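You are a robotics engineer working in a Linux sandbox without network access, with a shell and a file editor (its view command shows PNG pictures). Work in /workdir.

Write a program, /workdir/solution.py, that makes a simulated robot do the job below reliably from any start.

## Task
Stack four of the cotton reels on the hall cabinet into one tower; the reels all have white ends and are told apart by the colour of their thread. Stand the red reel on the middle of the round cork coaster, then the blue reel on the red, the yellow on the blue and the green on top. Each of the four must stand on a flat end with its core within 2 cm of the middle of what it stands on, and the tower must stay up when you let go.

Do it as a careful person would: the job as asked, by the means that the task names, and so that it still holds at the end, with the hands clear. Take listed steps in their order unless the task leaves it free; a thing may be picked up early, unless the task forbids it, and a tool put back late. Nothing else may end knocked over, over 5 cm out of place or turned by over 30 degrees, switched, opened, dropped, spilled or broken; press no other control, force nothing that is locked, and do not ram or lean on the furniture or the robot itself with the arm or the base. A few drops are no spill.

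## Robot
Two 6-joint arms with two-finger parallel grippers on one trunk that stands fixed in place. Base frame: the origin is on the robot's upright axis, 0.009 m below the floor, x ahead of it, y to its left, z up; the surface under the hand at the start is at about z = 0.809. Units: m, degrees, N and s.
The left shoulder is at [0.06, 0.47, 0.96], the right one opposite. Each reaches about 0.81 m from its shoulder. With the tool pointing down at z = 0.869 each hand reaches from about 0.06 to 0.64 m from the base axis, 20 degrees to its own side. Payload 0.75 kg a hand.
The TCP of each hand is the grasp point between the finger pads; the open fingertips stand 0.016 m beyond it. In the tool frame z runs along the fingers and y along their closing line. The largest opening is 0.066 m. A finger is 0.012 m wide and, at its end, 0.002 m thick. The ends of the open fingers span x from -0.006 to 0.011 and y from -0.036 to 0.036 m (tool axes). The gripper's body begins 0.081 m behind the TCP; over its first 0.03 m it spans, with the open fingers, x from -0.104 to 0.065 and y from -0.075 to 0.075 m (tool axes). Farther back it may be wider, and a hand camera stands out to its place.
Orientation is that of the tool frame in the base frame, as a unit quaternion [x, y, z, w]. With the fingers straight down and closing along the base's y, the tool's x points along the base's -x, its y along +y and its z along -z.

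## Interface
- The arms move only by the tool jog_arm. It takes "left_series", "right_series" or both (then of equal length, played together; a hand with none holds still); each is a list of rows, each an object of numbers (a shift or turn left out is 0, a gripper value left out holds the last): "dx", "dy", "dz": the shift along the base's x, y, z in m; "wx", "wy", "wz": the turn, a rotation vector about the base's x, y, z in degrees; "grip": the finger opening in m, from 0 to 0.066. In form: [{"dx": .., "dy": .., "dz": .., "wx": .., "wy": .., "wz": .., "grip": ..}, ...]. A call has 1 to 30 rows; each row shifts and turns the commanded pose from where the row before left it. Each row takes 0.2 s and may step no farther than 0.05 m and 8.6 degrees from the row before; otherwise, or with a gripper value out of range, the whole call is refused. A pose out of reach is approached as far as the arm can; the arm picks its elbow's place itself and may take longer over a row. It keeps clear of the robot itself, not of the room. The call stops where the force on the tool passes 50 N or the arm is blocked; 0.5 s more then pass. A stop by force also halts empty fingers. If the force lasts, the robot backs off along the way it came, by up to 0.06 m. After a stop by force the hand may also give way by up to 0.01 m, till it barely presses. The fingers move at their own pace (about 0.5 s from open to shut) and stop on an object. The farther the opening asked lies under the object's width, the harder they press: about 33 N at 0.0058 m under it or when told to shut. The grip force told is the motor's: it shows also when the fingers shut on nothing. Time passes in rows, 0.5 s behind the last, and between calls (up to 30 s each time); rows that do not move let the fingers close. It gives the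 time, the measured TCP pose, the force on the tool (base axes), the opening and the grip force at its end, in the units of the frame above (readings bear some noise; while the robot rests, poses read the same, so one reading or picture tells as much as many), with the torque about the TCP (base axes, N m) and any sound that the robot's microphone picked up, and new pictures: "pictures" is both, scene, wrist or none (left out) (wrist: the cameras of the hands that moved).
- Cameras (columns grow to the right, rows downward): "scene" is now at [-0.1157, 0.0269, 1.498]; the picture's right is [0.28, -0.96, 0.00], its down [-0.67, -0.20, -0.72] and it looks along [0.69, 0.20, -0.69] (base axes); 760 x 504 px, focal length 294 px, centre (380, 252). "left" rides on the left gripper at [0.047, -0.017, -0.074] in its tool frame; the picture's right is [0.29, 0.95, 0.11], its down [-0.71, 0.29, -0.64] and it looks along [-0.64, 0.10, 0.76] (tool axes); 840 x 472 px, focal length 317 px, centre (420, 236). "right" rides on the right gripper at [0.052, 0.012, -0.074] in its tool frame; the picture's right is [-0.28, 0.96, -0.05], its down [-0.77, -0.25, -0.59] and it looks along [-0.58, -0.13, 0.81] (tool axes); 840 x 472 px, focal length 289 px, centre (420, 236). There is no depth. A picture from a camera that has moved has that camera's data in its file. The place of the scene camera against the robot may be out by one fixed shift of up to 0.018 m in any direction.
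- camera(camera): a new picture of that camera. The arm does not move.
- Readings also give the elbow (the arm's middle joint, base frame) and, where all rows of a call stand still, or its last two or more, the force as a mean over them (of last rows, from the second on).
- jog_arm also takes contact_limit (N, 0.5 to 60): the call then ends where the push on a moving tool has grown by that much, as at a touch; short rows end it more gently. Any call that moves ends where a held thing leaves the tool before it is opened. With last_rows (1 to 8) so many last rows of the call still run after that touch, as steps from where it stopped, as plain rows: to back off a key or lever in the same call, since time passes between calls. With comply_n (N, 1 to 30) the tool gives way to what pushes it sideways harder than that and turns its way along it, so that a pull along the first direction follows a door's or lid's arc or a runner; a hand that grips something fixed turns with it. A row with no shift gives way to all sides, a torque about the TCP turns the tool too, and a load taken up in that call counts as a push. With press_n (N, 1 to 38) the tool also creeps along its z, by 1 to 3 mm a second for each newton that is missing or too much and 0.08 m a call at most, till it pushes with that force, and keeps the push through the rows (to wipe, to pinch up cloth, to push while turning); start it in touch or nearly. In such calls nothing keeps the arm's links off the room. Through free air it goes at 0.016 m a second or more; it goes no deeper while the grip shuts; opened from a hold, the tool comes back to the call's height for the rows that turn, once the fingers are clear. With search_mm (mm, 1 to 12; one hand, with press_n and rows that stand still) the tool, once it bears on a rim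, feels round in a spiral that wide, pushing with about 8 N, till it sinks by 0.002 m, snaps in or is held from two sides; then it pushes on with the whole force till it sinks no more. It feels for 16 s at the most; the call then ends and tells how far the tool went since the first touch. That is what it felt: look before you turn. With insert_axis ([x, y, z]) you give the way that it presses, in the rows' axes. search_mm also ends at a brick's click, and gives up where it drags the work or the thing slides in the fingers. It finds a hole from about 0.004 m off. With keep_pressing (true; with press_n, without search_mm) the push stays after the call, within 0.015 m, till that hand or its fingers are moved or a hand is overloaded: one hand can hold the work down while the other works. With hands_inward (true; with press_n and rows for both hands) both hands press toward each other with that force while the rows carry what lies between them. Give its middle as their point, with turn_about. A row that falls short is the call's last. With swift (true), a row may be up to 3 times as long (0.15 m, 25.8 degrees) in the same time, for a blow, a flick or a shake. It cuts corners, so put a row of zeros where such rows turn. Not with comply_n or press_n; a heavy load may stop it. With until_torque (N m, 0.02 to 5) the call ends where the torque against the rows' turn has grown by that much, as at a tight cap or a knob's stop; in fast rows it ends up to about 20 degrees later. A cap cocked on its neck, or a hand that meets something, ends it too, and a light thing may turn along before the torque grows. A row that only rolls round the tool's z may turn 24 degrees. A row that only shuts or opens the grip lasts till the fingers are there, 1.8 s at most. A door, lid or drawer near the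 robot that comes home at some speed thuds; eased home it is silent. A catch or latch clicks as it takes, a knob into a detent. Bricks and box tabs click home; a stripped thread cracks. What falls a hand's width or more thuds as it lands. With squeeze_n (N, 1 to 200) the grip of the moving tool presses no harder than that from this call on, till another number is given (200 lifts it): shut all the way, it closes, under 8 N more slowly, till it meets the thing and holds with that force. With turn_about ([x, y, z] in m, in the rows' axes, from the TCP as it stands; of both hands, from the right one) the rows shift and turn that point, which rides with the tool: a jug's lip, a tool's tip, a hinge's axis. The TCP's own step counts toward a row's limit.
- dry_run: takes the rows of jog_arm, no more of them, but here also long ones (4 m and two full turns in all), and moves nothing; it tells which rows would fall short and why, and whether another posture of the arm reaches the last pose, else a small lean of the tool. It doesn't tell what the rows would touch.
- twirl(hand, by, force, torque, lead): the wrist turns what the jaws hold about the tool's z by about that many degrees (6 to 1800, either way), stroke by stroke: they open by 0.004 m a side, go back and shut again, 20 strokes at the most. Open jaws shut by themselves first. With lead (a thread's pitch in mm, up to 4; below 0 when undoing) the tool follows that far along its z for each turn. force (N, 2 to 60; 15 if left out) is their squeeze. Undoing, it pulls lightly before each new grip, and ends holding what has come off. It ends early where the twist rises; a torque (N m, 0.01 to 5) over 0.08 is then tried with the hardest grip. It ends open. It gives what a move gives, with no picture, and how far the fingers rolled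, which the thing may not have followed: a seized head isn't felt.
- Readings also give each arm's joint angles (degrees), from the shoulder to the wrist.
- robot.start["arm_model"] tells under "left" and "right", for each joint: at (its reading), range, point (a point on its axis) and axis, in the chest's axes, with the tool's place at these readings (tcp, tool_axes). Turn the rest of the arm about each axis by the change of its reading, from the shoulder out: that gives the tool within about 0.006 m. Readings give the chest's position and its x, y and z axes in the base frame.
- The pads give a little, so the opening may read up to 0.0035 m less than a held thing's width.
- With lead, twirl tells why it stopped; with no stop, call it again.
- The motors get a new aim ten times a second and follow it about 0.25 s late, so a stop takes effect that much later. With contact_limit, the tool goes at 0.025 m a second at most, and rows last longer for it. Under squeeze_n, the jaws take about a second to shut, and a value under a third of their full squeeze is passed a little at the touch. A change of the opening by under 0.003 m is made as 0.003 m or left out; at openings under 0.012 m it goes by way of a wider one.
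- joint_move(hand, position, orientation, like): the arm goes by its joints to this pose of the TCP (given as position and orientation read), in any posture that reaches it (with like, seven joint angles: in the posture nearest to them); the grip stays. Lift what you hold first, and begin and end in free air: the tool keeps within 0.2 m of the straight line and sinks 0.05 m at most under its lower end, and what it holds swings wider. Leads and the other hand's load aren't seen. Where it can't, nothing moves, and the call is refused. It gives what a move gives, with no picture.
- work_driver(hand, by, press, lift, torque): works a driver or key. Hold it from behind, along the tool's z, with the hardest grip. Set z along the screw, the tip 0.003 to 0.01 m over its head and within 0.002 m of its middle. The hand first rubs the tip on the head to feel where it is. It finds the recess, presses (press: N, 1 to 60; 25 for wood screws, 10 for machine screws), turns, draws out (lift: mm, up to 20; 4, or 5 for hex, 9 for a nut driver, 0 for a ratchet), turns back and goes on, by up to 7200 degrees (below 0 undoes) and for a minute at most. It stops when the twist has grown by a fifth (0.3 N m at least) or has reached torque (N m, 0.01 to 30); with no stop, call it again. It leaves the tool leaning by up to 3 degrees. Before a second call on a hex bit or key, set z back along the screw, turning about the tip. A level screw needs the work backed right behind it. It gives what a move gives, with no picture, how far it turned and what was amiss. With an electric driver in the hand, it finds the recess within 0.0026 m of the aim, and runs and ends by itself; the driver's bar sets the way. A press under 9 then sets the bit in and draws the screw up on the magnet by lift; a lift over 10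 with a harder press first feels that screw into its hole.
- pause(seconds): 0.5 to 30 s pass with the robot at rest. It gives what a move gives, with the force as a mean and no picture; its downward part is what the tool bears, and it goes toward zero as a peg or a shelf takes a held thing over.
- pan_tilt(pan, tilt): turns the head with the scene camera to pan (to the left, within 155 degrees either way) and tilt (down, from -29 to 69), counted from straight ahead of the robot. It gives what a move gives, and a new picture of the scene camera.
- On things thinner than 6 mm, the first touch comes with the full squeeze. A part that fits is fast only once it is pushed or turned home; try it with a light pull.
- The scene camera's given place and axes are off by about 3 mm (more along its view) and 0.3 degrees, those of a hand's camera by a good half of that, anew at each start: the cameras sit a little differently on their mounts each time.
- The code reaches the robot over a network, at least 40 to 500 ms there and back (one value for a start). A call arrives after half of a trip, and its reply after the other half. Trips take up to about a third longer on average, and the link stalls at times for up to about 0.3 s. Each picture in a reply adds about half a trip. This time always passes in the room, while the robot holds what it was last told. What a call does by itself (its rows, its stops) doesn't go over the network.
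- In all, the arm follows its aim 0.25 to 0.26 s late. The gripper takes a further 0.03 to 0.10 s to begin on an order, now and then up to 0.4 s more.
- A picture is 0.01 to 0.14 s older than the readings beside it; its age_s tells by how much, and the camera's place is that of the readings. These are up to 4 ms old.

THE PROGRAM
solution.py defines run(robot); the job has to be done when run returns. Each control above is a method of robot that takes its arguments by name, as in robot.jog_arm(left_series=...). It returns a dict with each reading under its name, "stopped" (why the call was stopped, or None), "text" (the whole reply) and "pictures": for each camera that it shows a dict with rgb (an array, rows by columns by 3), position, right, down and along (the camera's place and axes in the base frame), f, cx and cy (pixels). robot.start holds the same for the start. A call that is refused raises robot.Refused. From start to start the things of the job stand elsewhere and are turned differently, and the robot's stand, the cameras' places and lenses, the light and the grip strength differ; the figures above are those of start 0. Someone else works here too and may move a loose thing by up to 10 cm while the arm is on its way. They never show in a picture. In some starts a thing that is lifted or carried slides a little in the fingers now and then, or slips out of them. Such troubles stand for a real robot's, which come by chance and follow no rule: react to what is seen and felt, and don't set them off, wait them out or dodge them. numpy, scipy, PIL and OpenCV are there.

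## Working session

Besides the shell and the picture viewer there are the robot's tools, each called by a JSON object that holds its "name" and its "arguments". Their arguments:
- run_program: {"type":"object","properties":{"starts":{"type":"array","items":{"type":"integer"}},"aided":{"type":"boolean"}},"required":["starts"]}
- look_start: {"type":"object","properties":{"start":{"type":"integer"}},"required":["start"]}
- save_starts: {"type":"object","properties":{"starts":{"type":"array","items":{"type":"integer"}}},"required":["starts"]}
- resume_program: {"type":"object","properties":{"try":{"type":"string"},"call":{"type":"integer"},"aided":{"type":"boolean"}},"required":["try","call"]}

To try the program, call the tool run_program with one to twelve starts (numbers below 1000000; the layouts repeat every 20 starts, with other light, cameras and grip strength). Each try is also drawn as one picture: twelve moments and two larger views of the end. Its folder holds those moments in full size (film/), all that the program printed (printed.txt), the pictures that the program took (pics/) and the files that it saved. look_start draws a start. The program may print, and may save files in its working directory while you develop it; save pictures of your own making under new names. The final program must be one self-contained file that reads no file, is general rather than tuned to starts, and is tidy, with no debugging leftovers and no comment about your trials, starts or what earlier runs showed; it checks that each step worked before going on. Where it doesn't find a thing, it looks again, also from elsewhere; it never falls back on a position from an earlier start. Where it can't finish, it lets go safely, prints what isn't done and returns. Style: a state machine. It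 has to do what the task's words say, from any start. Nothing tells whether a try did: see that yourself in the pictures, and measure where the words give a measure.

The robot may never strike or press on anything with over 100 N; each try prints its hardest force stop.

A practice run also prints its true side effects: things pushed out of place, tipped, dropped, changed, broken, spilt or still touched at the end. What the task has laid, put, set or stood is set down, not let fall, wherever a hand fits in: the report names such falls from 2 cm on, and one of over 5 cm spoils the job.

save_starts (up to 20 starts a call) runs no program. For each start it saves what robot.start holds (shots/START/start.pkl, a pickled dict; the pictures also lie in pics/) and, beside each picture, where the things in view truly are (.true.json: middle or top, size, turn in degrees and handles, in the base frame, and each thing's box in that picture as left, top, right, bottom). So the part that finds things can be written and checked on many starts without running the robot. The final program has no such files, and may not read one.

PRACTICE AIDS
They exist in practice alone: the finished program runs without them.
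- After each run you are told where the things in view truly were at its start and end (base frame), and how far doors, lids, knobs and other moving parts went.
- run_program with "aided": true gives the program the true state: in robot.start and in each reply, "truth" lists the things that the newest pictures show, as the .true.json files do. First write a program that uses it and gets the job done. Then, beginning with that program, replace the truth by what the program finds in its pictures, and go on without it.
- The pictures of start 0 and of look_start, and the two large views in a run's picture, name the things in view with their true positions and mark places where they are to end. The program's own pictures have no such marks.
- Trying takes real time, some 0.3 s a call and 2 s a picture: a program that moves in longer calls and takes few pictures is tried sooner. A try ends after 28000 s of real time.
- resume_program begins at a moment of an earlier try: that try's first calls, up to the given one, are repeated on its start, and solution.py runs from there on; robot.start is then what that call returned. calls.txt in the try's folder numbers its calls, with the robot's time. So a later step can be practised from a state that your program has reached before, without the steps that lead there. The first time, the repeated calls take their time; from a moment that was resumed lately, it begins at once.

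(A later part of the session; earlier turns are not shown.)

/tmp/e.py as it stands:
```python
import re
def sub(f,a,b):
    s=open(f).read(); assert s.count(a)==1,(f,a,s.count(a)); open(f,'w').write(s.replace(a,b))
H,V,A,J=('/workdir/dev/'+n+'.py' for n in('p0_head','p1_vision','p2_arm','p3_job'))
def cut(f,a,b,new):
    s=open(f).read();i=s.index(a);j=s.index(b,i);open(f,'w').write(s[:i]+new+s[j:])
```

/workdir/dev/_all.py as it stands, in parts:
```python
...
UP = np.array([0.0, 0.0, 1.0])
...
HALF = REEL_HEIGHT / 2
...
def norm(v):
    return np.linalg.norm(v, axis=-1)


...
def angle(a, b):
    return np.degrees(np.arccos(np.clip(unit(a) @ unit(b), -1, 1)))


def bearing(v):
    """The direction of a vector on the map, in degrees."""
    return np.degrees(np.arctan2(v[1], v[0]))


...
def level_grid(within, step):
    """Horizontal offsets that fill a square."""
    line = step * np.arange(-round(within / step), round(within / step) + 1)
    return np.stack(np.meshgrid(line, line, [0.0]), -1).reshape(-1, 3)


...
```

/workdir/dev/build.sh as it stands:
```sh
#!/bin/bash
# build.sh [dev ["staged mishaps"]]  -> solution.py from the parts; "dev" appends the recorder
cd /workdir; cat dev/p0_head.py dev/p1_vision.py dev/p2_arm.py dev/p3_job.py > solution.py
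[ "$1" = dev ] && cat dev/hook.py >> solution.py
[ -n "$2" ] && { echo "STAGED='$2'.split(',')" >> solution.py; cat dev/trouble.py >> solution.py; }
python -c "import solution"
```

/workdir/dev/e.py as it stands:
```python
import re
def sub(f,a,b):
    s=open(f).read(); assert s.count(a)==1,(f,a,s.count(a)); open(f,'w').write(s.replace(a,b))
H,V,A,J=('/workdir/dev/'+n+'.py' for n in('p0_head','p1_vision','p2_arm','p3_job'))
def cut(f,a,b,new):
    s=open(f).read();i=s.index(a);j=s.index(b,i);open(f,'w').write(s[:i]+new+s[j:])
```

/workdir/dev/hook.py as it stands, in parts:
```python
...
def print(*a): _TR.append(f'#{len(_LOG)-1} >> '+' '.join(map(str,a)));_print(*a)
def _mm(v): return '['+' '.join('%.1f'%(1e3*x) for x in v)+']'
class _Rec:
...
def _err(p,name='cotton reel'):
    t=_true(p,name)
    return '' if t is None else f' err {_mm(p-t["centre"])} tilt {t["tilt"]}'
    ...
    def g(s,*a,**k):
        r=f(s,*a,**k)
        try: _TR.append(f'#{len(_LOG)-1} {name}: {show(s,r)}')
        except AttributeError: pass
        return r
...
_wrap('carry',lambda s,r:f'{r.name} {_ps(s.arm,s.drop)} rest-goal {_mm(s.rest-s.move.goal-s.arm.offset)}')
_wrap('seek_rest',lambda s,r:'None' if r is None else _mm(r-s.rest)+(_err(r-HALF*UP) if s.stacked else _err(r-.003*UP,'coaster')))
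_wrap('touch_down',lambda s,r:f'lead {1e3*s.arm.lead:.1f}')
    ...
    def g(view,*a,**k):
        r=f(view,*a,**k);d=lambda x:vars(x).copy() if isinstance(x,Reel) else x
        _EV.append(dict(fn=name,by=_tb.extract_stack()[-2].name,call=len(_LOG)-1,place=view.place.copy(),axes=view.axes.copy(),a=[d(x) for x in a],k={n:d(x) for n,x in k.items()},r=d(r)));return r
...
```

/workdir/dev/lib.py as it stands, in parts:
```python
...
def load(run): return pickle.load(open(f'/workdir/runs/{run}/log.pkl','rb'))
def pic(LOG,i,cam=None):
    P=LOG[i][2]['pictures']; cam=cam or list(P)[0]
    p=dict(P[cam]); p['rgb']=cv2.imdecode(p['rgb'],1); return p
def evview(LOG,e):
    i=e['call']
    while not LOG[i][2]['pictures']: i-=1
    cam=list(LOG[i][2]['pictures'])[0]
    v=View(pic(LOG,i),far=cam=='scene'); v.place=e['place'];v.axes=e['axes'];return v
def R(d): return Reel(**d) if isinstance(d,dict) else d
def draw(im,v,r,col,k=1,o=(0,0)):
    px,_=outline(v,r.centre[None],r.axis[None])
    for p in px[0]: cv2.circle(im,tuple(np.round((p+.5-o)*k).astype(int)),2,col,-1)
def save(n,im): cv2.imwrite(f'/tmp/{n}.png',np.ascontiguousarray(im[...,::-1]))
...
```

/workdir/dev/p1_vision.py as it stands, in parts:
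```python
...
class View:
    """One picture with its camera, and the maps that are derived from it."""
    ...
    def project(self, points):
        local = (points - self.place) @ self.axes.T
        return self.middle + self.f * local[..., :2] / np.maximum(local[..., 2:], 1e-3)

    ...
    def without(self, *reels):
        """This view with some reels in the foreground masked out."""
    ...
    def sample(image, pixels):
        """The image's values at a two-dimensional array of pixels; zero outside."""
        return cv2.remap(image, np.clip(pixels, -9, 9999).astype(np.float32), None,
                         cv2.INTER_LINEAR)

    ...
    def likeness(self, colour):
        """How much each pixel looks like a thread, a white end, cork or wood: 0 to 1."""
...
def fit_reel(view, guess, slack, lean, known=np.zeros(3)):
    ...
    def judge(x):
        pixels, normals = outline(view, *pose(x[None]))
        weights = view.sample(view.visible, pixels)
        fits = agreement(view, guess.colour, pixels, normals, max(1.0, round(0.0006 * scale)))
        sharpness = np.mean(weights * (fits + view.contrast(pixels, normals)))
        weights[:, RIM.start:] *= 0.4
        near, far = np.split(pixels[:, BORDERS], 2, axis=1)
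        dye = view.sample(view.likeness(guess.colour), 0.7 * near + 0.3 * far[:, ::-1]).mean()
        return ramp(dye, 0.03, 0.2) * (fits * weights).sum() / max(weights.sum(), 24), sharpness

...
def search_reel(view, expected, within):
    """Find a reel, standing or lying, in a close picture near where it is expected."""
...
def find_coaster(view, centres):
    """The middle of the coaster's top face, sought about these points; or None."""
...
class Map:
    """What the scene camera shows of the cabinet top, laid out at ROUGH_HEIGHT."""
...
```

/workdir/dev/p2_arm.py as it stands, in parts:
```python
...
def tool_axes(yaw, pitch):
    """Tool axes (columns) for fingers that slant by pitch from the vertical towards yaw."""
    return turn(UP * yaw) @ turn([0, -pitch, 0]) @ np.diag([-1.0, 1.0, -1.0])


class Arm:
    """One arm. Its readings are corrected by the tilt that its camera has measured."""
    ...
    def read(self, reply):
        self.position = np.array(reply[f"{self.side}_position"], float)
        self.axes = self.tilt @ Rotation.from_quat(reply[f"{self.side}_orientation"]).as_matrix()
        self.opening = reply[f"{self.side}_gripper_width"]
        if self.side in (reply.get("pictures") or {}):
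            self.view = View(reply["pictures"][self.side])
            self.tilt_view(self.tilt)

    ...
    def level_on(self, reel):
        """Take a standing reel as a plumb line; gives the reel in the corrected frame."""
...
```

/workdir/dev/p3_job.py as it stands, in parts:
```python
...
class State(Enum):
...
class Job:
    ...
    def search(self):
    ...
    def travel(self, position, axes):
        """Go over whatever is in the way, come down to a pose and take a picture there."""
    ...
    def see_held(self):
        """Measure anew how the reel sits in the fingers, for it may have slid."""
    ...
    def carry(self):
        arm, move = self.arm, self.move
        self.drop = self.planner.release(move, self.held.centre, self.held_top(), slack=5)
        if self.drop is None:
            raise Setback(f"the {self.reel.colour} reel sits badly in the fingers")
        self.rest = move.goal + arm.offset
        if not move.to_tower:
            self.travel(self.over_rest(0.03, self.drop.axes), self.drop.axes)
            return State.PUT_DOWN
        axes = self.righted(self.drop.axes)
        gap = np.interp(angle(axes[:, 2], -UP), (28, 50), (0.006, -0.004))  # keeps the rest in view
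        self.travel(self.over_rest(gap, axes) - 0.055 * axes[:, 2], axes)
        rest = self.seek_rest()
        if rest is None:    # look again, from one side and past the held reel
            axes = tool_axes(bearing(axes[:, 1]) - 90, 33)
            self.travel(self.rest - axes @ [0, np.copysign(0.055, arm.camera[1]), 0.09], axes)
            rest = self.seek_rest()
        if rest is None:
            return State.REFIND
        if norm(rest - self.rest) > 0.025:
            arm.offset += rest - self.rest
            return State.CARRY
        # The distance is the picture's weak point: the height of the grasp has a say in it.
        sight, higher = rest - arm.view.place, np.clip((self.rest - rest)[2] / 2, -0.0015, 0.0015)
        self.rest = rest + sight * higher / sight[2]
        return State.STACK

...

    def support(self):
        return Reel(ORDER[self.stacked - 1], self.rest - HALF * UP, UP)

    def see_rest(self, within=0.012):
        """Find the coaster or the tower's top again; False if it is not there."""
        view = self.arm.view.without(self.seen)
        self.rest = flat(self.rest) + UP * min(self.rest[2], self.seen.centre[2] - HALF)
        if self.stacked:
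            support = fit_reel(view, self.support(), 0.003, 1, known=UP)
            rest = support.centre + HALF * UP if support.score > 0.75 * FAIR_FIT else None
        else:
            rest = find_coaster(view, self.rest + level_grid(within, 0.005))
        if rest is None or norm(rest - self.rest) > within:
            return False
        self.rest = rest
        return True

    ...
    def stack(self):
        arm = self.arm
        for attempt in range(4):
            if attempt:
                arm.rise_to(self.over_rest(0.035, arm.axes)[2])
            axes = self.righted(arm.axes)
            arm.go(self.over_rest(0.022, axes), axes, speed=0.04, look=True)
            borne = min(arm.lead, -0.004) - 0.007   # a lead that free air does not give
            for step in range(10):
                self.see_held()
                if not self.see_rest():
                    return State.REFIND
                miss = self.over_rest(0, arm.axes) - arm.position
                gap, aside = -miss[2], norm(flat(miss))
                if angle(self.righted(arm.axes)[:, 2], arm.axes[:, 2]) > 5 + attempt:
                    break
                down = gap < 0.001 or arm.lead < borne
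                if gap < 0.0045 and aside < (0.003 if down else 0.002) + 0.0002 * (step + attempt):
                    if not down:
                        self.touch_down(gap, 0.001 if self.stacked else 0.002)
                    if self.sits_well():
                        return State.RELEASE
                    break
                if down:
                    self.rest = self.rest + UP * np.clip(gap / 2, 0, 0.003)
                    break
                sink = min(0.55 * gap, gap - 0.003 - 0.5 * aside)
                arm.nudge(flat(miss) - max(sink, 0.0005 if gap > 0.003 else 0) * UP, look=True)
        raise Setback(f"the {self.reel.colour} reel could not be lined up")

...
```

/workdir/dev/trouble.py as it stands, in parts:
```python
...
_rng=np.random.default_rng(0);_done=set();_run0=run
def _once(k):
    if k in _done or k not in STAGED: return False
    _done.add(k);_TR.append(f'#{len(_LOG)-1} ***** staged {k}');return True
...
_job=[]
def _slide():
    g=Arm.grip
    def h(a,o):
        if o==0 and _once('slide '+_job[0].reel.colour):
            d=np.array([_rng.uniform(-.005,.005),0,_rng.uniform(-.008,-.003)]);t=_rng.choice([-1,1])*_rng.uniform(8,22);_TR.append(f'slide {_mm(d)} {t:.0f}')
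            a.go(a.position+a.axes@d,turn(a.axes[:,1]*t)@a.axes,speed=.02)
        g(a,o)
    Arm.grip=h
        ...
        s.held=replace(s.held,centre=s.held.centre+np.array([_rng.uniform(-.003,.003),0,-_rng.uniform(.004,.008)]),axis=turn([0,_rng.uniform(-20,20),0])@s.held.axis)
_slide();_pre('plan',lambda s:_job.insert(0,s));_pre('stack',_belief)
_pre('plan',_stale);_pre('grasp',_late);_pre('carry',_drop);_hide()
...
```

```bash
cd /workdir; grep "see_rest: False" runs/018*/trace.txt | cut -c9-130; cat > /tmp/z.py <<'E'
import sys,re;sys.path.insert(0,'/workdir/dev')
from lib import *
ims=[]
for r,n in ((309,1),(309,-1),(305,0),(306,0),(301,0)):
    run=f'018_start{r}';c=int(re.findall(r'#(\d+) see_rest: False',open(f'/workdir/runs/{run}/trace.txt').read())[n])
    L=load(run);e=[e for e in L[1] if e['call']==c and e['by']=='see_rest'][-1];v=evview(L[0],e);r=R(e['r']);g=R(e['a'][0])
    o=np.maximum((v.project(r.centre)-[70,70]).astype(int),0);k=2
    a=cv2.resize((255*(v.rgb/255)**.65).astype(np.uint8)[o[1]:o[1]+200,o[0]:o[0]+140],None,fx=k,fy=k)
    b=np.dstack([v.likeness('white'),v.likeness('white')*0,v.likeness(r.colour)]);b=cv2.resize((255*b).astype(np.uint8)[o[1]:o[1]+200,o[0]:o[0]+140],None,fx=k,fy=k)
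    draw(a,v,r,(255,0,0),k,o);draw(b,v,g,(0,255,0),k,o);ims.append(np.vstack([a,b]));print(run,c,r.colour,round(r.score,2),r.centre-g.centre)
save('w',np.hstack(ims))
E
rm /tmp/w.png; python /tmp/z.py
```

```text
_start301/trace.txt:#113 see_rest: False miss [2.4 1.0 -18.5] err [3.5 -8.1 4.8] tilt 0
_start305/trace.txt:#110 see_rest: False miss [-1.0 -3.3 -17.7] err [-4.0 6.0 -3.9] tilt 0
_start305/trace.txt:#120 see_rest: False miss [-0.3 -2.6 -17.5] err [-1.3 8.6 -5.1] tilt 0
_start306/trace.txt:#114 see_rest: False miss [-1.0 -5.4 -14.2] err [-3.0 -8.7 0.1] tilt 0
_start306/trace.txt:#122 see_rest: False miss [0.8 1.8 -21.1] err [-3.0 -9.9 1.0] tilt 0
_start309/trace.txt:#83 see_rest: False miss [-3.5 1.2 -14.9] err [3.0 -0.9 -0.3] tilt 0
_start309/trace.txt:#91 see_rest: False miss [1.0 -2.1 -17.6] err [6.8 -3.0 3.0] tilt 0
_start309/trace.txt:#99 see_rest: False miss [0.8 -3.3 -20.3] err [7.2 -3.7 3.4] tilt 0
_start309/trace.txt:#107 see_rest: False miss [2.6 -3.6 -16.0] err [8.4 -3.1 3.5] tilt 0
_start309/trace.txt:#177 see_rest: False miss [-0.6 2.2 -26.2] err [-3.4 -4.8 -5.2] tilt 0
018_start309 91 blue 0.16 [-0.0014  0.0042 -0.    ]
018_start309 177 yellow 0.0 [-0.0002 -0.0015 -0.    ]
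018_start305 110 yellow 0.0 [0.0052 0.0024 0.    ]
018_start306 114 yellow 0.02 [-0.0028 -0.0006 -0.    ]
018_start301 113 yellow 0.09 [-0.0022  0.0038 -0.    ]
```

View /tmp/w.png

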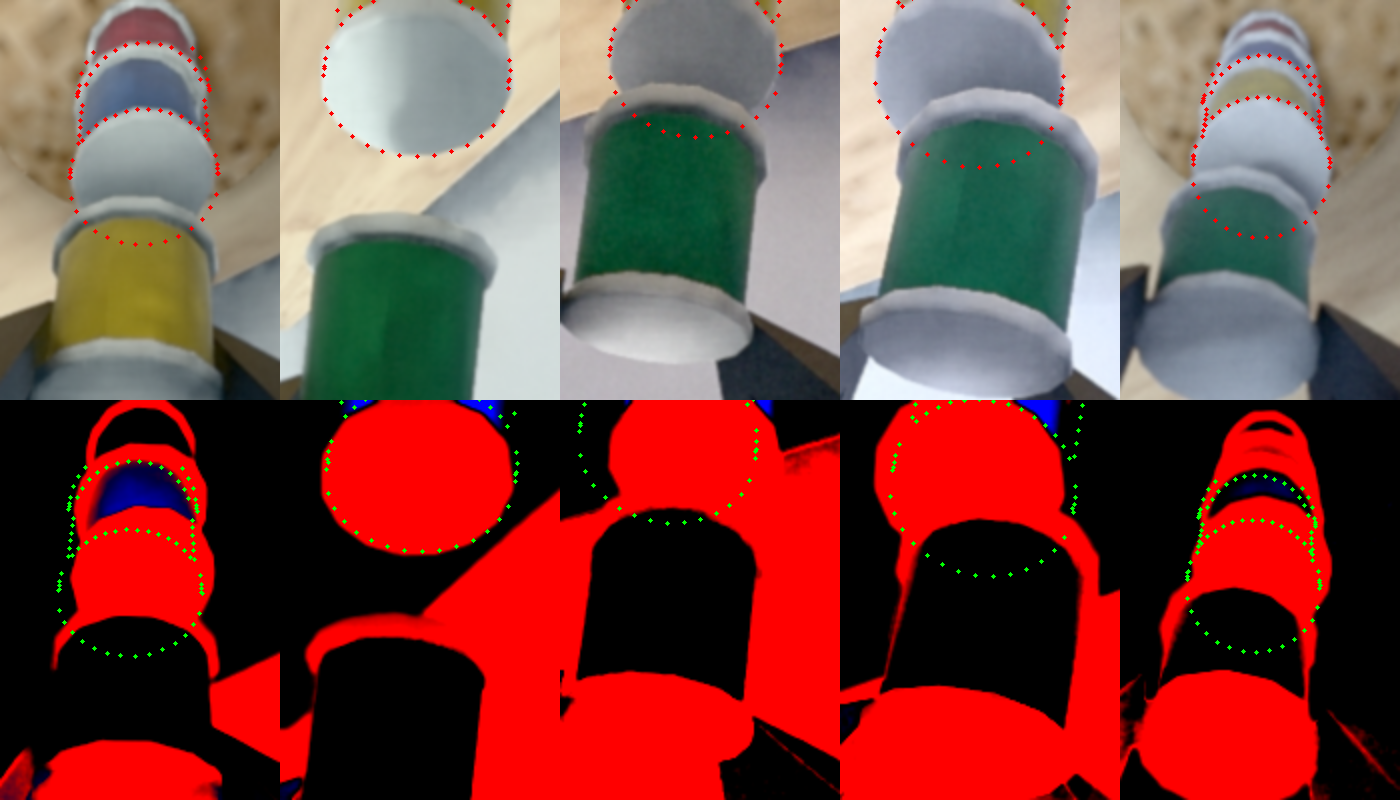

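```bash
cd /tmp && cat > ed6.py <<'E'
from e import *
sub(V,'''        dye = view.sample(view.likeness(guess.colour), 0.7 * near + 0.3 * far[:, ::-1]).mean()
''','''        thread = 0.7 * near + 0.3 * far[:, ::-1]
        dye = np.where(view.sample(view.visible, thread) > 0.5,
                       view.sample(view.likeness(guess.colour), thread), 0.2).mean()
''')
cut(J,'''        rest = self.seek_rest()
        if rest is None:    # look''','''    def support''','''        within = 0.05 if self.refinds else 0.028
        if not self.seek_rest(within):      # look again, from one side and past the held reel
            axes = tool_axes(bearing(axes[:, 1]) - 90, 33)
            self.travel(self.rest - axes @ [0, np.copysign(0.055, arm.camera[1]), 0.09], axes)
            if not self.seek_rest(within):
                return State.REFIND
        if norm(self.rest - move.goal - arm.offset) > 0.028:
            arm.offset = self.rest - move.goal
            return State.CARRY
        return State.STACK

    def seek_rest(self, within):
        """Search for the coaster or the tower's top; False if it is not there."""
        self.see_held()
        arm = self.arm
        view, rest = arm.view.without(self.seen), None
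        if self.stacked:
            support = search_reel(view, self.support(), within)
            if support is not None and angle(support.axis, UP) < 12:
                rest = arm.level_on(support).centre + HALF * UP
        else:
            layers = [level_grid(within, 0.005) + height * UP for height in (-0.008, 0, 0.008)]
            rest = find_coaster(view, self.rest + np.concatenate(layers))
        if rest is None:
            return False
        # The distance is the picture's weak point: the expected height has a say in it.
        sight, higher = rest - arm.view.place, np.clip((self.rest - rest)[2] / 2, -0.0015, 0.0015)
        self.rest = rest + sight * higher / sight[2]
        return True

''')
sub(J,'''"""Find the coaster or the tower's top again; False if it is not there."""''','''"""Follow the coaster or the tower's top under the reel; False if it is not seen."""''')
sub(J,'def see_rest(self, within=0.012):','def see_rest(self):')
sub(J,'''self.rest + level_grid(within, 0.005))
        if rest is None or norm(rest - self.rest) > within:''','''self.rest + level_grid(0.01, 0.005))
        if rest is None or norm(rest - self.rest) > 0.012:''')
sub(J,'''                if not self.see_rest():
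                    return State.REFIND''','''                if not self.see_rest() and not self.seek_rest(0.02):
                    return State.REFIND''')
sub('/workdir/dev/hook.py',"""'None' if r is None else _mm(r-s.rest)+(_err(r-HALF*UP) if s.stacked else _err(r-.003*UP,'coaster'))""","""f'{r} '+_mm(s.rest-s.move.goal-s.arm.offset)+(_err(s.rest-HALF*UP) if s.stacked else _err(s.rest-.003*UP,'coaster'))""")
E
python ed6.py; cd /workdir; dev/build.sh dev "slide red,slide blue,belief yellow,slide green" && echo ok
```

```text
ok
```

{"name": "run_program", "arguments": {"starts": [309,305,322,327], "aided": true}}

```text
start 309: the program ran to its end; ended at 256 s after 120 calls; force stops 0; side effects: none; picture: runs/019_start309/film.png
truly, at the start (base frame, m): cotton reel middle [0.342, -0.1, 0.811], turned 114.0 degrees; coaster middle [0.452, 0.074, 0.799], turned 98.0 degrees; cotton reel middle [0.486, -0.066, 0.811], turned 179.0 degrees; cotton reel middle [0.322, 0.205, 0.811], turned 58.0 degrees; cotton reel middle [0.508, 0.228, 0.811], turned -125.0 degrees; cotton reel middle [0.305, 0.295, 0.811], turned 91.0 degrees; key bowl middle [0.403, -0.275, 0.811], turned 85.0 degrees; meter key middle [0.297, 0.362, 0.805], turned 85.0 degrees; jar lid middle [0.455, 0.512, 0.887], turned 177.0 degrees; top hall cabinet drawer middle [0.331, 0.075, 0.631], slid to 0.0 (shut 0.0, open 0.208); preserve jar middle [0.455, 0.512, 0.838], turned 177.0 degrees
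truly, at the end (base frame, m): cotton reel middle [0.453, 0.071, 0.817], turned 90.0 degrees; coaster middle [0.453, 0.073, 0.799], turned 98.0 degrees; cotton reel middle [0.455, 0.072, 0.847], turned 175.0 degrees; cotton reel middle [0.454, 0.072, 0.877], turned 14.0 degrees; cotton reel middle [0.453, 0.075, 0.907], turned -171.0 degrees; cotton reel middle [0.305, 0.295, 0.811], turned 91.0 degrees; meter key middle [0.297, 0.362, 0.805], turned 85.0 degrees; key bowl middle [0.403, -0.275, 0.811], turned 85.0 degrees; jar lid middle [0.455, 0.512, 0.887], turned 177.0 degrees; preserve jar middle [0.455, 0.512, 0.838], turned 177.0 degrees; room thermostat dial middle [0.537, -0.371, 1.326], turned to 60.0 degrees (shut 0.0, open 240.0)
truly, parts that move: top hall cabinet drawer slides from 0 (shut) to 208 (open) mm: 0 at the start, 0 to 0 on the way, 0 at the end; room thermostat dial turns from 0 (shut) to 240 (open) degrees: 60 at the start, 60 to 60 on the way, 60 at the end; right hall cabinet door turns from 0 (shut) to 108 (open) degrees: 0 at the start, 0 to 0 on the way, 0 at the end
The red reel stands, 3 mm from the middle.
The blue reel stands, 4 mm from the middle.
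The yellow reel stands, 1 mm from the middle.
The green reel stands, 5 mm from the middle.
Done: the tower stands on the coaster, red, blue, yellow, green.

start 305: the program ran to its end; ended at 279 s after 119 calls; force stops 0; side effects: none; picture: runs/019_start305/film.png
truly, at the start (base frame, m): cotton reel middle [0.314, -0.131, 0.823], turned -166.0 degrees; coaster middle [0.488, 0.017, 0.811], turned -143.0 degrees; cotton reel middle [0.4, -0.102, 0.823], turned 142.0 degrees; cotton reel middle [0.352, 0.147, 0.823], turned -6.0 degrees; cotton reel middle [0.412, 0.174, 0.823], turned 44.0 degrees; cotton reel middle [0.358, 0.239, 0.823], turned 89.0 degrees; key bowl middle [0.406, -0.255, 0.823], turned 122.0 degrees; meter key middle [0.428, 0.35, 0.817], turned 123.0 degrees; glue stick middle [0.5, 0.441, 0.856], turned -124.0 degrees; top hall cabinet drawer middle [0.376, 0.019, 0.643], slid to 0.0 (shut 0.0, open 0.208); room thermostat dial middle [0.563, -0.436, 1.338], turned to 60.0 degrees (shut 0.0, open 240.0)
truly, at the end (base frame, m): cotton reel middle [0.489, 0.015, 0.829], turned -145.0 degrees; coaster middle [0.488, 0.017, 0.811], turned -143.0 degrees; cotton reel middle [0.49, 0.014, 0.859], turned 168.0 degrees; cotton reel middle [0.488, 0.014, 0.889], turned -34.0 degrees; cotton reel middle [0.487, 0.015, 0.919], turned 66.0 degrees; cotton reel middle [0.358, 0.239, 0.823], turned 89.0 degrees; meter key middle [0.428, 0.35, 0.817], turned 123.0 degrees; key bowl middle [0.406, -0.255, 0.823], turned 122.0 degrees; glue stick middle [0.5, 0.441, 0.856], turned -124.0 degrees; room thermostat dial middle [0.563, -0.436, 1.338], turned to 60.0 degrees (shut 0.0, open 240.0)
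truly, parts that move: top hall cabinet drawer slides from 0 (shut) to 208 (open) mm: 0 at the start, 0 to 0 on the way, 0 at the end; room thermostat dial turns from 0 (shut) to 240 (open) degrees: 60 at the start, 60 to 60 on the way, 60 at the end; right hall cabinet door turns from 0 (shut) to 108 (open) degrees: 0 at the start, 0 to 0 on the way, 0 at the end
The red reel stands, 3 mm from the middle.
The blue reel stands, 1 mm from the middle.
The yellow reel stands, 1 mm from the middle.
The green reel stands, 1 mm from the middle.
Done: the tower stands on the coaster, red, blue, yellow, green.

start 322: the program ran to its end; ended at 236 s after 121 calls; force stops 0; side effects: none; picture: runs/019_start322/film.png
truly, at the start (base frame, m): cotton reel middle [0.394, -0.134, 0.821], turned -154.0 degrees; coaster middle [0.423, 0.05, 0.809], turned -87.0 degrees; cotton reel middle [0.537, -0.016, 0.821], turned -119.0 degrees; cotton reel middle [0.304, 0.139, 0.821], turned -111.0 degrees; cotton reel middle [0.462, 0.204, 0.821], turned -126.0 degrees; cotton reel middle [0.365, 0.272, 0.821], turned 88.0 degrees; meter key middle [0.4, 0.375, 0.815], turned 96.0 degrees; key bowl middle [0.455, -0.307, 0.821], turned 131.0 degrees; ball sleeve middle [0.553, 0.388, 0.874], turned 23.0 degrees; top hall cabinet drawer middle [0.379, 0.051, 0.642], slid to 0.0 (shut 0.0, open 0.208)
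truly, at the end (base frame, m): cotton reel middle [0.424, 0.052, 0.827], turned -145.0 degrees; coaster middle [0.423, 0.05, 0.809], turned -87.0 degrees; cotton reel middle [0.426, 0.056, 0.857], turned -92.0 degrees; cotton reel middle [0.425, 0.055, 0.887], turned -119.0 degrees; cotton reel middle [0.423, 0.055, 0.917], turned -142.0 degrees; cotton reel middle [0.365, 0.272, 0.821], turned 88.0 degrees; meter key middle [0.4, 0.375, 0.815], turned 96.0 degrees; ball sleeve middle [0.553, 0.388, 0.874], turned 23.0 degrees; key bowl middle [0.455, -0.307, 0.821], turned 131.0 degrees; room thermostat dial middle [0.559, -0.407, 1.336], turned to 60.0 degrees (shut 0.0, open 240.0)
truly, parts that move: top hall cabinet drawer slides from 0 (shut) to 208 (open) mm: 0 at the start, 0 to 0 on the way, 0 at the end; room thermostat dial turns from 0 (shut) to 240 (open) degrees: 60 at the start, 60 to 60 on the way, 60 at the end; right hall cabinet door turns from 0 (shut) to 108 (open) degrees: 0 at the start, 0 to 0 on the way, 0 at the end
The red reel stands, 3 mm from the middle.
The blue reel stands, 5 mm from the middle.
The yellow reel stands, 1 mm from the middle.
The green reel stands, 1 mm from the middle.
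Done: the tower stands on the coaster, red, blue, yellow, green.

start 327: the program ran to its end; ended at 260 s after 118 calls; force stops 0; side effects: none; picture: runs/019_start327/film.png
truly, at the start (base frame, m): cotton reel middle [0.384, -0.11, 0.817], turned -85.0 degrees; coaster middle [0.476, 0.043, 0.805], turned -39.0 degrees; cotton reel middle [0.514, -0.062, 0.817], turned 87.0 degrees; cotton reel middle [0.353, 0.095, 0.817], turned 96.0 degrees; cotton reel middle [0.533, 0.172, 0.817], turned 36.0 degrees; cotton reel middle [0.37, 0.263, 0.817], turned 90.0 degrees; key bowl middle [0.412, -0.262, 0.817], turned 76.0 degrees; meter key middle [0.333, 0.408, 0.811], turned 110.0 degrees; paperback middle [0.534, 0.445, 0.882], turned 55.0 degrees; top hall cabinet drawer middle [0.392, 0.043, 0.638], slid to 0.0 (shut 0.0, open 0.208)
truly, at the end (base frame, m): cotton reel middle [0.476, 0.043, 0.823], turned -71.0 degrees; coaster middle [0.477, 0.043, 0.805], turned -39.0 degrees; cotton reel middle [0.478, 0.044, 0.853], turned 66.0 degrees; cotton reel middle [0.476, 0.046, 0.883], turned 104.0 degrees; cotton reel middle [0.476, 0.044, 0.913], turned -9.0 degrees; cotton reel middle [0.37, 0.263, 0.817], turned 90.0 degrees; key bowl middle [0.412, -0.262, 0.817], turned 76.0 degrees; meter key middle [0.333, 0.408, 0.811], turned 110.0 degrees; paperback middle [0.534, 0.445, 0.882], turned 55.0 degrees; room thermostat dial middle [0.589, -0.407, 1.332], turned to 60.0 degrees (shut 0.0, open 240.0)
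truly, parts that move: top hall cabinet drawer slides from 0 (shut) to 208 (open) mm: 0 at the start, 0 to 0 on the way, 0 at the end; right hall cabinet door turns from 0 (shut) to 108 (open) degrees: 0 at the start, 0 to 0 on the way, 0 at the end; room thermostat dial turns from 0 (shut) to 240 (open) degrees: 60 at the start, 60 to 60 on the way, 60 at the end
The red reel stands, 1 mm from the middle.
The blue reel stands, 4 mm from the middle.
The yellow reel stands, 2 mm from the middle.
The green reel stands, 4 mm from the middle.
Done: the tower stands on the coaster, red, blue, yellow, green.
```

```bash
cd /workdir; python - <<'E'
import sys;sys.path.insert(0,'/tmp')
from e import *
sub('dev/trouble.py',"_slide();_pre","""def _fall():
    g=Arm.run
    def h(a,rows,*x,**k):
        far=np.hypot(*(sum(r.get(q,0) for r in rows) for q in('dx','dy')))>.05
        if _job and _job[0].held is not None and far and _once('fall '+_job[0].reel.colour):
            rows=[dict(r) for r in rows]+[{'dx':0.},{'dx':0.},{'dx':0.}];i=_rng.integers(0,len(rows)-5);rows[i]['grip']=.04;rows[i+3]['grip']=0.
        return g(a,rows,*x,**k)
    Arm.run=h
_fall();_slide();_pre""")
E
dev/build.sh dev "fall red,fall blue,fall yellow,fall green" && echo ok
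```

```text
ok
```

{"name": "run_program", "arguments": {"starts": [303,304,308,312,317], "aided": true}}

```text
start 303: the program ran to its end; ended at 818 s after 334 calls; force stops 0; side effects: cotton reel was dropped, not set down; cotton reel was dropped, not set down; picture: runs/020_start303/film.png
truly, at the start (base frame, m): cotton reel middle [0.366, -0.099, 0.806], turned -74.0 degrees; coaster middle [0.48, 0.088, 0.794], turned 121.0 degrees; cotton reel middle [0.37, 0.042, 0.806], turned 63.0 degrees; cotton reel middle [0.327, 0.209, 0.806], turned -85.0 degrees; cotton reel middle [0.456, 0.229, 0.806], turned -1.0 degrees; cotton reel middle [0.318, 0.297, 0.806], turned 93.0 degrees; jar lid middle [0.461, 0.531, 0.882], turned 53.0 degrees; meter key middle [0.27, 0.443, 0.8], turned 73.0 degrees; preserve jar middle [0.461, 0.531, 0.833], turned 53.0 degrees; key bowl middle [0.433, -0.272, 0.806], turned 104.0 degrees; top hall cabinet drawer middle [0.351, 0.078, 0.627], slid to 0.0 (shut 0.0, open 0.208)
truly, at the end (base frame, m): cotton reel middle [0.481, 0.084, 0.812], turned 16.0 degrees; coaster middle [0.48, 0.088, 0.794], turned 121.0 degrees; cotton reel middle [0.483, 0.084, 0.842], turned 75.0 degrees; cotton reel middle [0.484, 0.085, 0.872], turned 138.0 degrees; cotton reel middle [0.484, 0.086, 0.902], turned 10.0 degrees; cotton reel middle [0.318, 0.297, 0.806], turned 93.0 degrees; jar lid middle [0.461, 0.531, 0.882], turned 53.0 degrees; key bowl middle [0.433, -0.272, 0.806], turned 104.0 degrees; meter key middle [0.27, 0.443, 0.8], turned 73.0 degrees; preserve jar middle [0.461, 0.531, 0.833], turned 53.0 degrees; room thermostat dial middle [0.568, -0.363, 1.321], turned to 60.0 degrees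 (shut 0.0, open 240.0)
truly, parts that move: top hall cabinet drawer slides from 0 (shut) to 208 (open) mm: 0 at the start, 0 to 0 on the way, 0 at the end; room thermostat dial turns from 0 (shut) to 240 (open) degrees: 60 at the start, 60 to 60 on the way, 60 at the end; right hall cabinet door turns from 0 (shut) to 108 (open) degrees: 0 at the start, 0 to 0 on the way, 0 at the end
CARRY: the red reel is not in the fingers
The red reel stands, 2 mm from the middle.
CARRY: the blue reel is not in the fingers
CARRY: the red reel sits badly in the fingers
SIGHT: the red reel has moved
The red reel stands, 0 mm from the middle.
The blue reel stands, 2 mm from the middle.
CARRY: the yellow reel is not in the fingers
The yellow reel stands, 2 mm from the middle.
CARRY: the green reel is not in the fingers
The green reel stands, 1 mm from the middle.
Done: the tower stands on the coaster, red, blue, yellow, green.

start 304: the program ran to its end; ended at 744 s after 317 calls; force stops 0; side effects: cotton reel was dropped, not set down; cotton reel was dropped, not set down; picture: runs/020_start304/film.png
truly, at the start (base frame, m): cotton reel middle [0.328, -0.138, 0.823], turned 12.0 degrees; coaster middle [0.447, 0.031, 0.811], turned -38.0 degrees; cotton reel middle [0.46, -0.084, 0.823], turned 87.0 degrees; cotton reel middle [0.338, 0.148, 0.823], turned 42.0 degrees; cotton reel middle [0.418, 0.191, 0.823], turned -9.0 degrees; key bowl middle [0.382, -0.307, 0.823], turned 63.0 degrees; cotton reel middle [0.327, 0.254, 0.823], turned 87.0 degrees; meter key middle [0.295, 0.337, 0.817], turned 106.0 degrees; jar lid middle [0.512, 0.467, 0.899], turned 11.0 degrees; top hall cabinet drawer middle [0.338, 0.033, 0.643], slid to 0.0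 (shut 0.0, open 0.208); preserve jar middle [0.512, 0.467, 0.85], turned 11.0 degrees
truly, at the end (base frame, m): cotton reel middle [0.454, 0.026, 0.829], turned -11.0 degrees; coaster middle [0.448, 0.031, 0.811], turned -39.0 degrees; cotton reel middle [0.455, 0.026, 0.859], turned 69.0 degrees; cotton reel middle [0.456, 0.028, 0.889], turned -36.0 degrees; cotton reel middle [0.555, -0.022, 0.821], turned 148.0 degrees; cotton reel middle [0.327, 0.254, 0.823], turned 87.0 degrees; meter key middle [0.295, 0.337, 0.817], turned 106.0 degrees; key bowl middle [0.382, -0.307, 0.823], turned 63.0 degrees; jar lid middle [0.512, 0.467, 0.899], turned 11.0 degrees; preserve jar middle [0.512, 0.467, 0.85], turned 11.0 degrees; room thermostat dial middle [0.513, -0.426, 1.338], turned to 60.0 degrees (shut 0.0, open 240.0)
truly, parts that move: top hall cabinet drawer slides from 0 (shut) to 208 (open) mm: 0 at the start, 0 to 0 on the way, 0 at the end; room thermostat dial turns from 0 (shut) to 240 (open) degrees: 60 at the start, 60 to 60 on the way, 60 at the end; right hall cabinet door turns from 0 (shut) to 108 (open) degrees: 0 at the start, 0 to 0 on the way, 0 at the end
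CARRY: the red reel is not in the fingers
The red reel stands, 5 mm from the middle.
CARRY: the blue reel is not in the fingers
The blue reel stands, 2 mm from the middle.
CARRY: the yellow reel is not in the fingers
The blue reel stands, 2 mm from the middle.
The yellow reel stands, 2 mm from the middle.
CARRY: the green reel is not in the fingers
Could not find: green
Not done: not stacked are green.

start 308: the program ran to its end; ended at 1341 s after 457 calls; force stops 0; side effects: cotton reel was dropped, not set down; cotton reel was dropped, not set down; cotton reel was dropped, not set down; picture: runs/020_start308/film.png
truly, at the start (base frame, m): cotton reel middle [0.262, -0.085, 0.824], turned -177.0 degrees; coaster middle [0.471, 0.039, 0.811], turned -37.0 degrees; cotton reel middle [0.369, -0.08, 0.824], turned 128.0 degrees; cotton reel middle [0.366, 0.192, 0.824], turned 80.0 degrees; cotton reel middle [0.468, 0.215, 0.824], turned -124.0 degrees; cotton reel middle [0.35, 0.283, 0.824], turned 84.0 degrees; key bowl middle [0.399, -0.287, 0.823], turned 68.0 degrees; meter key middle [0.307, 0.357, 0.817], turned 81.0 degrees; top hall cabinet drawer middle [0.351, 0.062, 0.644], slid to 0.0 (shut 0.0, open 0.208)
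truly, at the end (base frame, m): cotton reel middle [0.475, 0.037, 0.829], turned -74.0 degrees; coaster middle [0.471, 0.039, 0.811], turned -37.0 degrees; cotton reel middle [0.478, 0.038, 0.859], turned 134.0 degrees; cotton reel middle [0.478, 0.036, 0.889], turned -3.0 degrees; cotton reel middle [0.478, 0.036, 0.919], turned 153.0 degrees; cotton reel middle [0.35, 0.283, 0.824], turned 84.0 degrees; meter key middle [0.307, 0.357, 0.817], turned 81.0 degrees; key bowl middle [0.399, -0.287, 0.823], turned 68.0 degrees; room thermostat dial middle [0.503, -0.406, 1.338], turned to 60.0 degrees (shut 0.0, open 240.0)
truly, parts that move: top hall cabinet drawer slides from 0 (shut) to 208 (open) mm: 0 at the start, 0 to 0 on the way, 0 at the end; room thermostat dial turns from 0 (shut) to 240 (open) degrees: 60 at the start, 60 to 60 on the way, 60 at the end; right hall cabinet door turns from 0 (shut) to 108 (open) degrees: 0 at the start, 0 to 0 on the way, 0 at the end
CARRY: the red reel is not in the fingers
The red reel stands, 4 mm from the middle.
CARRY: the blue reel is not in the fingers
The blue reel stands, 2 mm from the middle.
CARRY: the yellow reel is not in the fingers
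PLAN: no clear way to move the yellow reel
PLAN: no clear way to move the yellow reel
SIGHT: the yellow reel is not where the map has it
PLAN: no clear way to move the yellow reel
PLAN: no clear way to move the yellow reel
SIGHT: the yellow reel is not where the map has it
PLAN: no clear way to move the yellow reel
PLAN: no clear way to move the yellow reel
SIGHT: the yellow reel has moved
PLAN: no clear way to move the yellow reel
SIGHT: the yellow reel has moved
PLAN: no clear way to move the yellow reel
The yellow reel stands, 2 mm from the middle.
CARRY: the green reel is not in the fingers
The green reel stands, 1 mm from the middle.
Done: the tower stands on the coaster, red, blue, yellow, green.

start 312: the program ran to its end; ended at 1022 s after 429 calls; force stops 0; side effects: cotton reel was dropped, not set down; cotton reel was dropped, not set down; picture: runs/020_start312/film.png
truly, at the start (base frame, m): cotton reel middle [0.311, -0.142, 0.811], turned -164.0 degrees; coaster middle [0.443, 0.036, 0.799], turned -61.0 degrees; cotton reel middle [0.453, -0.093, 0.811], turned 5.0 degrees; cotton reel middle [0.338, 0.166, 0.811], turned -99.0 degrees; cotton reel middle [0.442, 0.24, 0.811], turned 24.0 degrees; cotton reel middle [0.35, 0.257, 0.811], turned 87.0 degrees; key bowl middle [0.436, -0.244, 0.811], turned 65.0 degrees; meter key middle [0.427, 0.372, 0.805], turned 159.0 degrees; ale can middle [0.522, 0.429, 0.854], turned -66.0 degrees; top hall cabinet drawer middle [0.36, 0.036, 0.632], slid to 0.0 (shut 0.0, open 0.208)
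truly, at the end (base frame, m): cotton reel middle [0.446, 0.028, 0.817], turned 101.0 degrees; coaster middle [0.444, 0.033, 0.799], turned -63.0 degrees; cotton reel middle [0.447, 0.028, 0.847], turned 17.0 degrees; cotton reel middle [0.446, 0.028, 0.877], turned -120.0 degrees; cotton reel middle [0.58, 0.083, 0.809], turned -43.0 degrees; cotton reel middle [0.35, 0.257, 0.811], turned 87.0 degrees; meter key middle [0.427, 0.372, 0.805], turned 159.0 degrees; ale can middle [0.522, 0.429, 0.854], turned -66.0 degrees; key bowl middle [0.436, -0.244, 0.811], turned 65.0 degrees; room thermostat dial middle [0.532, -0.424, 1.326], turned to 60.0 degrees (shut 0.0, open 240.0)
truly, parts that move: top hall cabinet drawer slides from 0 (shut) to 208 (open) mm: 0 at the start, 0 to 0 on the way, 0 at the end; room thermostat dial turns from 0 (shut) to 240 (open) degrees: 60 at the start, 60 to 60 on the way, 60 at the end; right hall cabinet door turns from 0 (shut) to 108 (open) degrees: 0 at the start, 0 to 0 on the way, 0 at the end; left hall cabinet door turns from 0 (shut) to 108 (open) degrees: 0 at the start, 0 to 0 on the way, 0 at the end; boiler gas lever turns from 0 (shut) to 90 (open) degrees: -0 at the start, -0 to -0 on the way, -0 at the end
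CARRY: the red reel is not in the fingers
The red reel stands, 6 mm from the middle.
CARRY: the blue reel is not in the fingers
The blue reel stands, 2 mm from the middle.
CARRY: the yellow reel is not in the fingers
SIGHT: the yellow reel is not where the map has it
The yellow reel stands, 2 mm from the middle.
CARRY: the green reel is not in the fingers
PLAN: no clear way to move the green reel
PLAN: no clear way to move the green reel
SIGHT: the green reel is not where the map has it
SIGHT: the green reel is not where the map has it
PLAN: no clear way to move the green reel
PLAN: no clear way to move the green reel
PLAN: no clear way to move the green reel
PLAN: no clear way to move the green reel
PLAN: no clear way to move the green reel
PLAN: no clear way to move the green reel
PLAN: no clear way to move the green reel
PLAN: no clear way to move the green reel
PLAN: no clear way to move the green reel
PLAN: no clear way to move the green reel
PLAN: no clear way to move the green reel
PLAN: no clear way to move the green reel
PLAN: no clear way to move the green reel
PLAN: no clear way to move the green reel
Not done: not stacked are green.

start 317: the program ran to its end; ended at 578 s after 248 calls; force stops 0; side effects: cotton reel was dropped, not set down; cotton reel was dropped, not set down; picture: runs/020_start317/film.png
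truly, at the start (base frame, m): cotton reel middle [0.311, -0.118, 0.82], turned -2.0 degrees; coaster middle [0.453, 0.03, 0.808], turned -130.0 degrees; cotton reel middle [0.389, -0.078, 0.82], turned 64.0 degrees; cotton reel middle [0.337, 0.168, 0.82], turned 94.0 degrees; cotton reel middle [0.43, 0.216, 0.82], turned -123.0 degrees; cotton reel middle [0.332, 0.259, 0.82], turned 92.0 degrees; key bowl middle [0.445, -0.318, 0.82], turned 111.0 degrees; meter key middle [0.359, 0.418, 0.814], turned 70.0 degrees; jar lid middle [0.486, 0.474, 0.896], turned -107.0 degrees; preserve jar middle [0.486, 0.474, 0.847], turned -107.0 degrees; top hall cabinet drawer middle [0.361, 0.04, 0.641], slid to 0.0 (shut 0.0, open 0.208)
truly, at the end (base frame, m): cotton reel middle [0.453, 0.031, 0.826], turned 3.0 degrees; coaster middle [0.453, 0.03, 0.808], turned -130.0 degrees; cotton reel middle [0.454, 0.033, 0.856], turned 93.0 degrees; cotton reel middle [0.454, 0.034, 0.886], turned 97.0 degrees; cotton reel middle [0.58, 0.064, 0.818], turned -97.0 degrees; cotton reel middle [0.332, 0.259, 0.82], turned 92.0 degrees; jar lid middle [0.486, 0.474, 0.896], turned -107.0 degrees; meter key middle [0.359, 0.418, 0.814], turned 70.0 degrees; key bowl middle [0.445, -0.318, 0.82], turned 111.0 degrees; preserve jar middle [0.486, 0.474, 0.847], turned -107.0 degrees; room thermostat dial middle [0.573, -0.404, 1.335], turned to 60.0 degrees (shut 0.0, open 240.0)
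truly, parts that move: top hall cabinet drawer slides from 0 (shut) to 208 (open) mm: 0 at the start, 0 to 0 on the way, 0 at the end; room thermostat dial turns from 0 (shut) to 240 (open) degrees: 60 at the start, 60 to 60 on the way, 60 at the end; right hall cabinet door turns from 0 (shut) to 108 (open) degrees: 0 at the start, 0 to 0 on the way, 0 at the end
CARRY: the red reel is not in the fingers
The red reel stands, 1 mm from the middle.
CARRY: the blue reel is not in the fingers
The blue reel stands, 3 mm from the middle.
CARRY: the yellow reel is not in the fingers
The yellow reel stands, 3 mm from the middle.
CARRY: the green reel is not in the fingers
PLAN: no clear way to move the green reel
PLAN: no clear way to move the green reel
PLAN: no clear way to move the green reel
PLAN: no clear way to move the green reel
Could not find: green
Not done: not stacked are green.
```

```bash
cd /workdir; cat > /tmp/w.py <<'E'
import sys,re;sys.path.insert(0,'/workdir/dev')
from lib import *
import types
ims=[]
for r,col in((304,'green'),(312,'green'),(317,'green'),(308,'yellow')):
    run=f'020_start{r}';LOG,EV=load(run)
    c0=int(re.search(rf'#(\d+) \*+ staged fall {col}',open(f'/workdir/runs/{run}/trace.txt').read())[1])
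    c=[i for i,l in enumerate(LOG) if l[0]=='pan_tilt' and i>c0][0]
    M=Map(View(pic(LOG,c),far=True));print(run,c,round(M.back,3),M.to_wall,M.coaster,len(M.tower),[(x.centre,x.axis,round(x.score,2),round(M.back-x.centre@M.to_wall,3)) for x in M.candidates[col]])
    T=LOG[c][2]['truth'];co=[t for t in T if t['name']=='coaster'][0]['centre'];print('   ',co,[(t['centre'],t['tilt']) for t in T if t['name']=='cotton reel'])
    t=max((t for t in T if t['name']=='cotton reel'),key=lambda t:t['tilt']%180);print('   ',t)
    im=pic(LOG,c)['rgb'];p=M.view.project(np.array(t['centre'])).astype(int)
    ims.append(cv2.resize(im[p[1]-35:p[1]+55,p[0]-60:p[0]+60],None,fx=5,fy=5,interpolation=cv2.INTER_CUBIC))
save('w',np.vstack([np.hstack(ims[:2]),np.hstack(ims[2:])]))
E
rm /tmp/w.png; python /tmp/w.py
```

```text
020_start304 299 0.55 [ 0.9981 -0.061   0.    ] [0.4447 0.0169 0.806 ] 3 []
    [0.448, 0.031, 0.811] [([0.454, 0.026, 0.829], 0), ([0.455, 0.026, 0.859], 180), ([0.456, 0.028, 0.889], 180), ([0.555, -0.022, 0.821], 106), ([0.327, 0.254, 0.823], 0)]
    {'name': 'cotton reel', 'centre': [0.555, -0.022, 0.821], 'size': [0.03, 0.03, 0.03], 'yaw': 148.0, 'tilt': 106, 'foot_top_z': [0.8, 0.841]}
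020_start312 222 0.57 [ 0.9986 -0.0523  0.    ] [0.4399 0.0351 0.806 ] 3 [(array([0.5792, 0.0857, 0.815 ]), array([0.7071, 0.7071, 0.    ]), np.float64(0.71), np.float64(-0.004)), (array([0.5848, 0.4509, 0.815 ]), array([-0.2588,  0.9659,  0.    ]), np.float64(0.31), np.float64(0.01)), (array([0.5483, 0.4796, 0.815 ]), array([-0.7071,  0.7071,  0.    ]), np.float64(0.3), np.float64(0.048))]
    [0.444, 0.033, 0.799] [([0.446, 0.028, 0.817], 180), ([0.447, 0.028, 0.847], 0), ([0.446, 0.028, 0.877], 0), ([0.58, 0.083, 0.809], 83), ([0.35, 0.257, 0.811], 0)]
    {'name': 'cotton reel', 'centre': [0.58, 0.083, 0.809], 'size': [0.03, 0.03, 0.03], 'yaw': -43.0, 'tilt': 83, 'foot_top_z': [0.788, 0.831]}
020_start317 154 0.564 [0.999  0.0436 0.    ] [0.439  0.0239 0.806 ] 3 []
    [0.453, 0.03, 0.808] [([0.453, 0.031, 0.826], 0), ([0.454, 0.033, 0.856], 180), ([0.454, 0.034, 0.886], 0), ([0.58, 0.064, 0.818], 81), ([0.332, 0.259, 0.82], 0)]
    {'name': 'cotton reel', 'centre': [0.58, 0.064, 0.818], 'size': [0.03, 0.03, 0.03], 'yaw': -97.0, 'tilt': 81, 'foot_top_z': [0.797, 0.839]}
020_start308 107 0.568 [ 0.9954 -0.0958  0.    ] [0.4817 0.0483 0.806 ] 2 [(array([0.5775, 0.1148, 0.815 ]), array([0., 0., 1.]), np.float64(0.76), np.float64(0.004))]
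    [0.471, 0.039, 0.811] [([0.474, 0.039, 0.829], 180), ([0.476, 0.041, 0.86], 0), ([0.565, 0.104, 0.824], 0), ([0.468, 0.215, 0.824], 0), ([0.35, 0.283, 0.824], 0)]
    {'name': 'cotton reel', 'centre': [0.474, 0.039, 0.829], 'size': [0.03, 0.03, 0.03], 'yaw': -74.0, 'tilt': 180, 'foot_top_z': [0.814, 0.844]}
```

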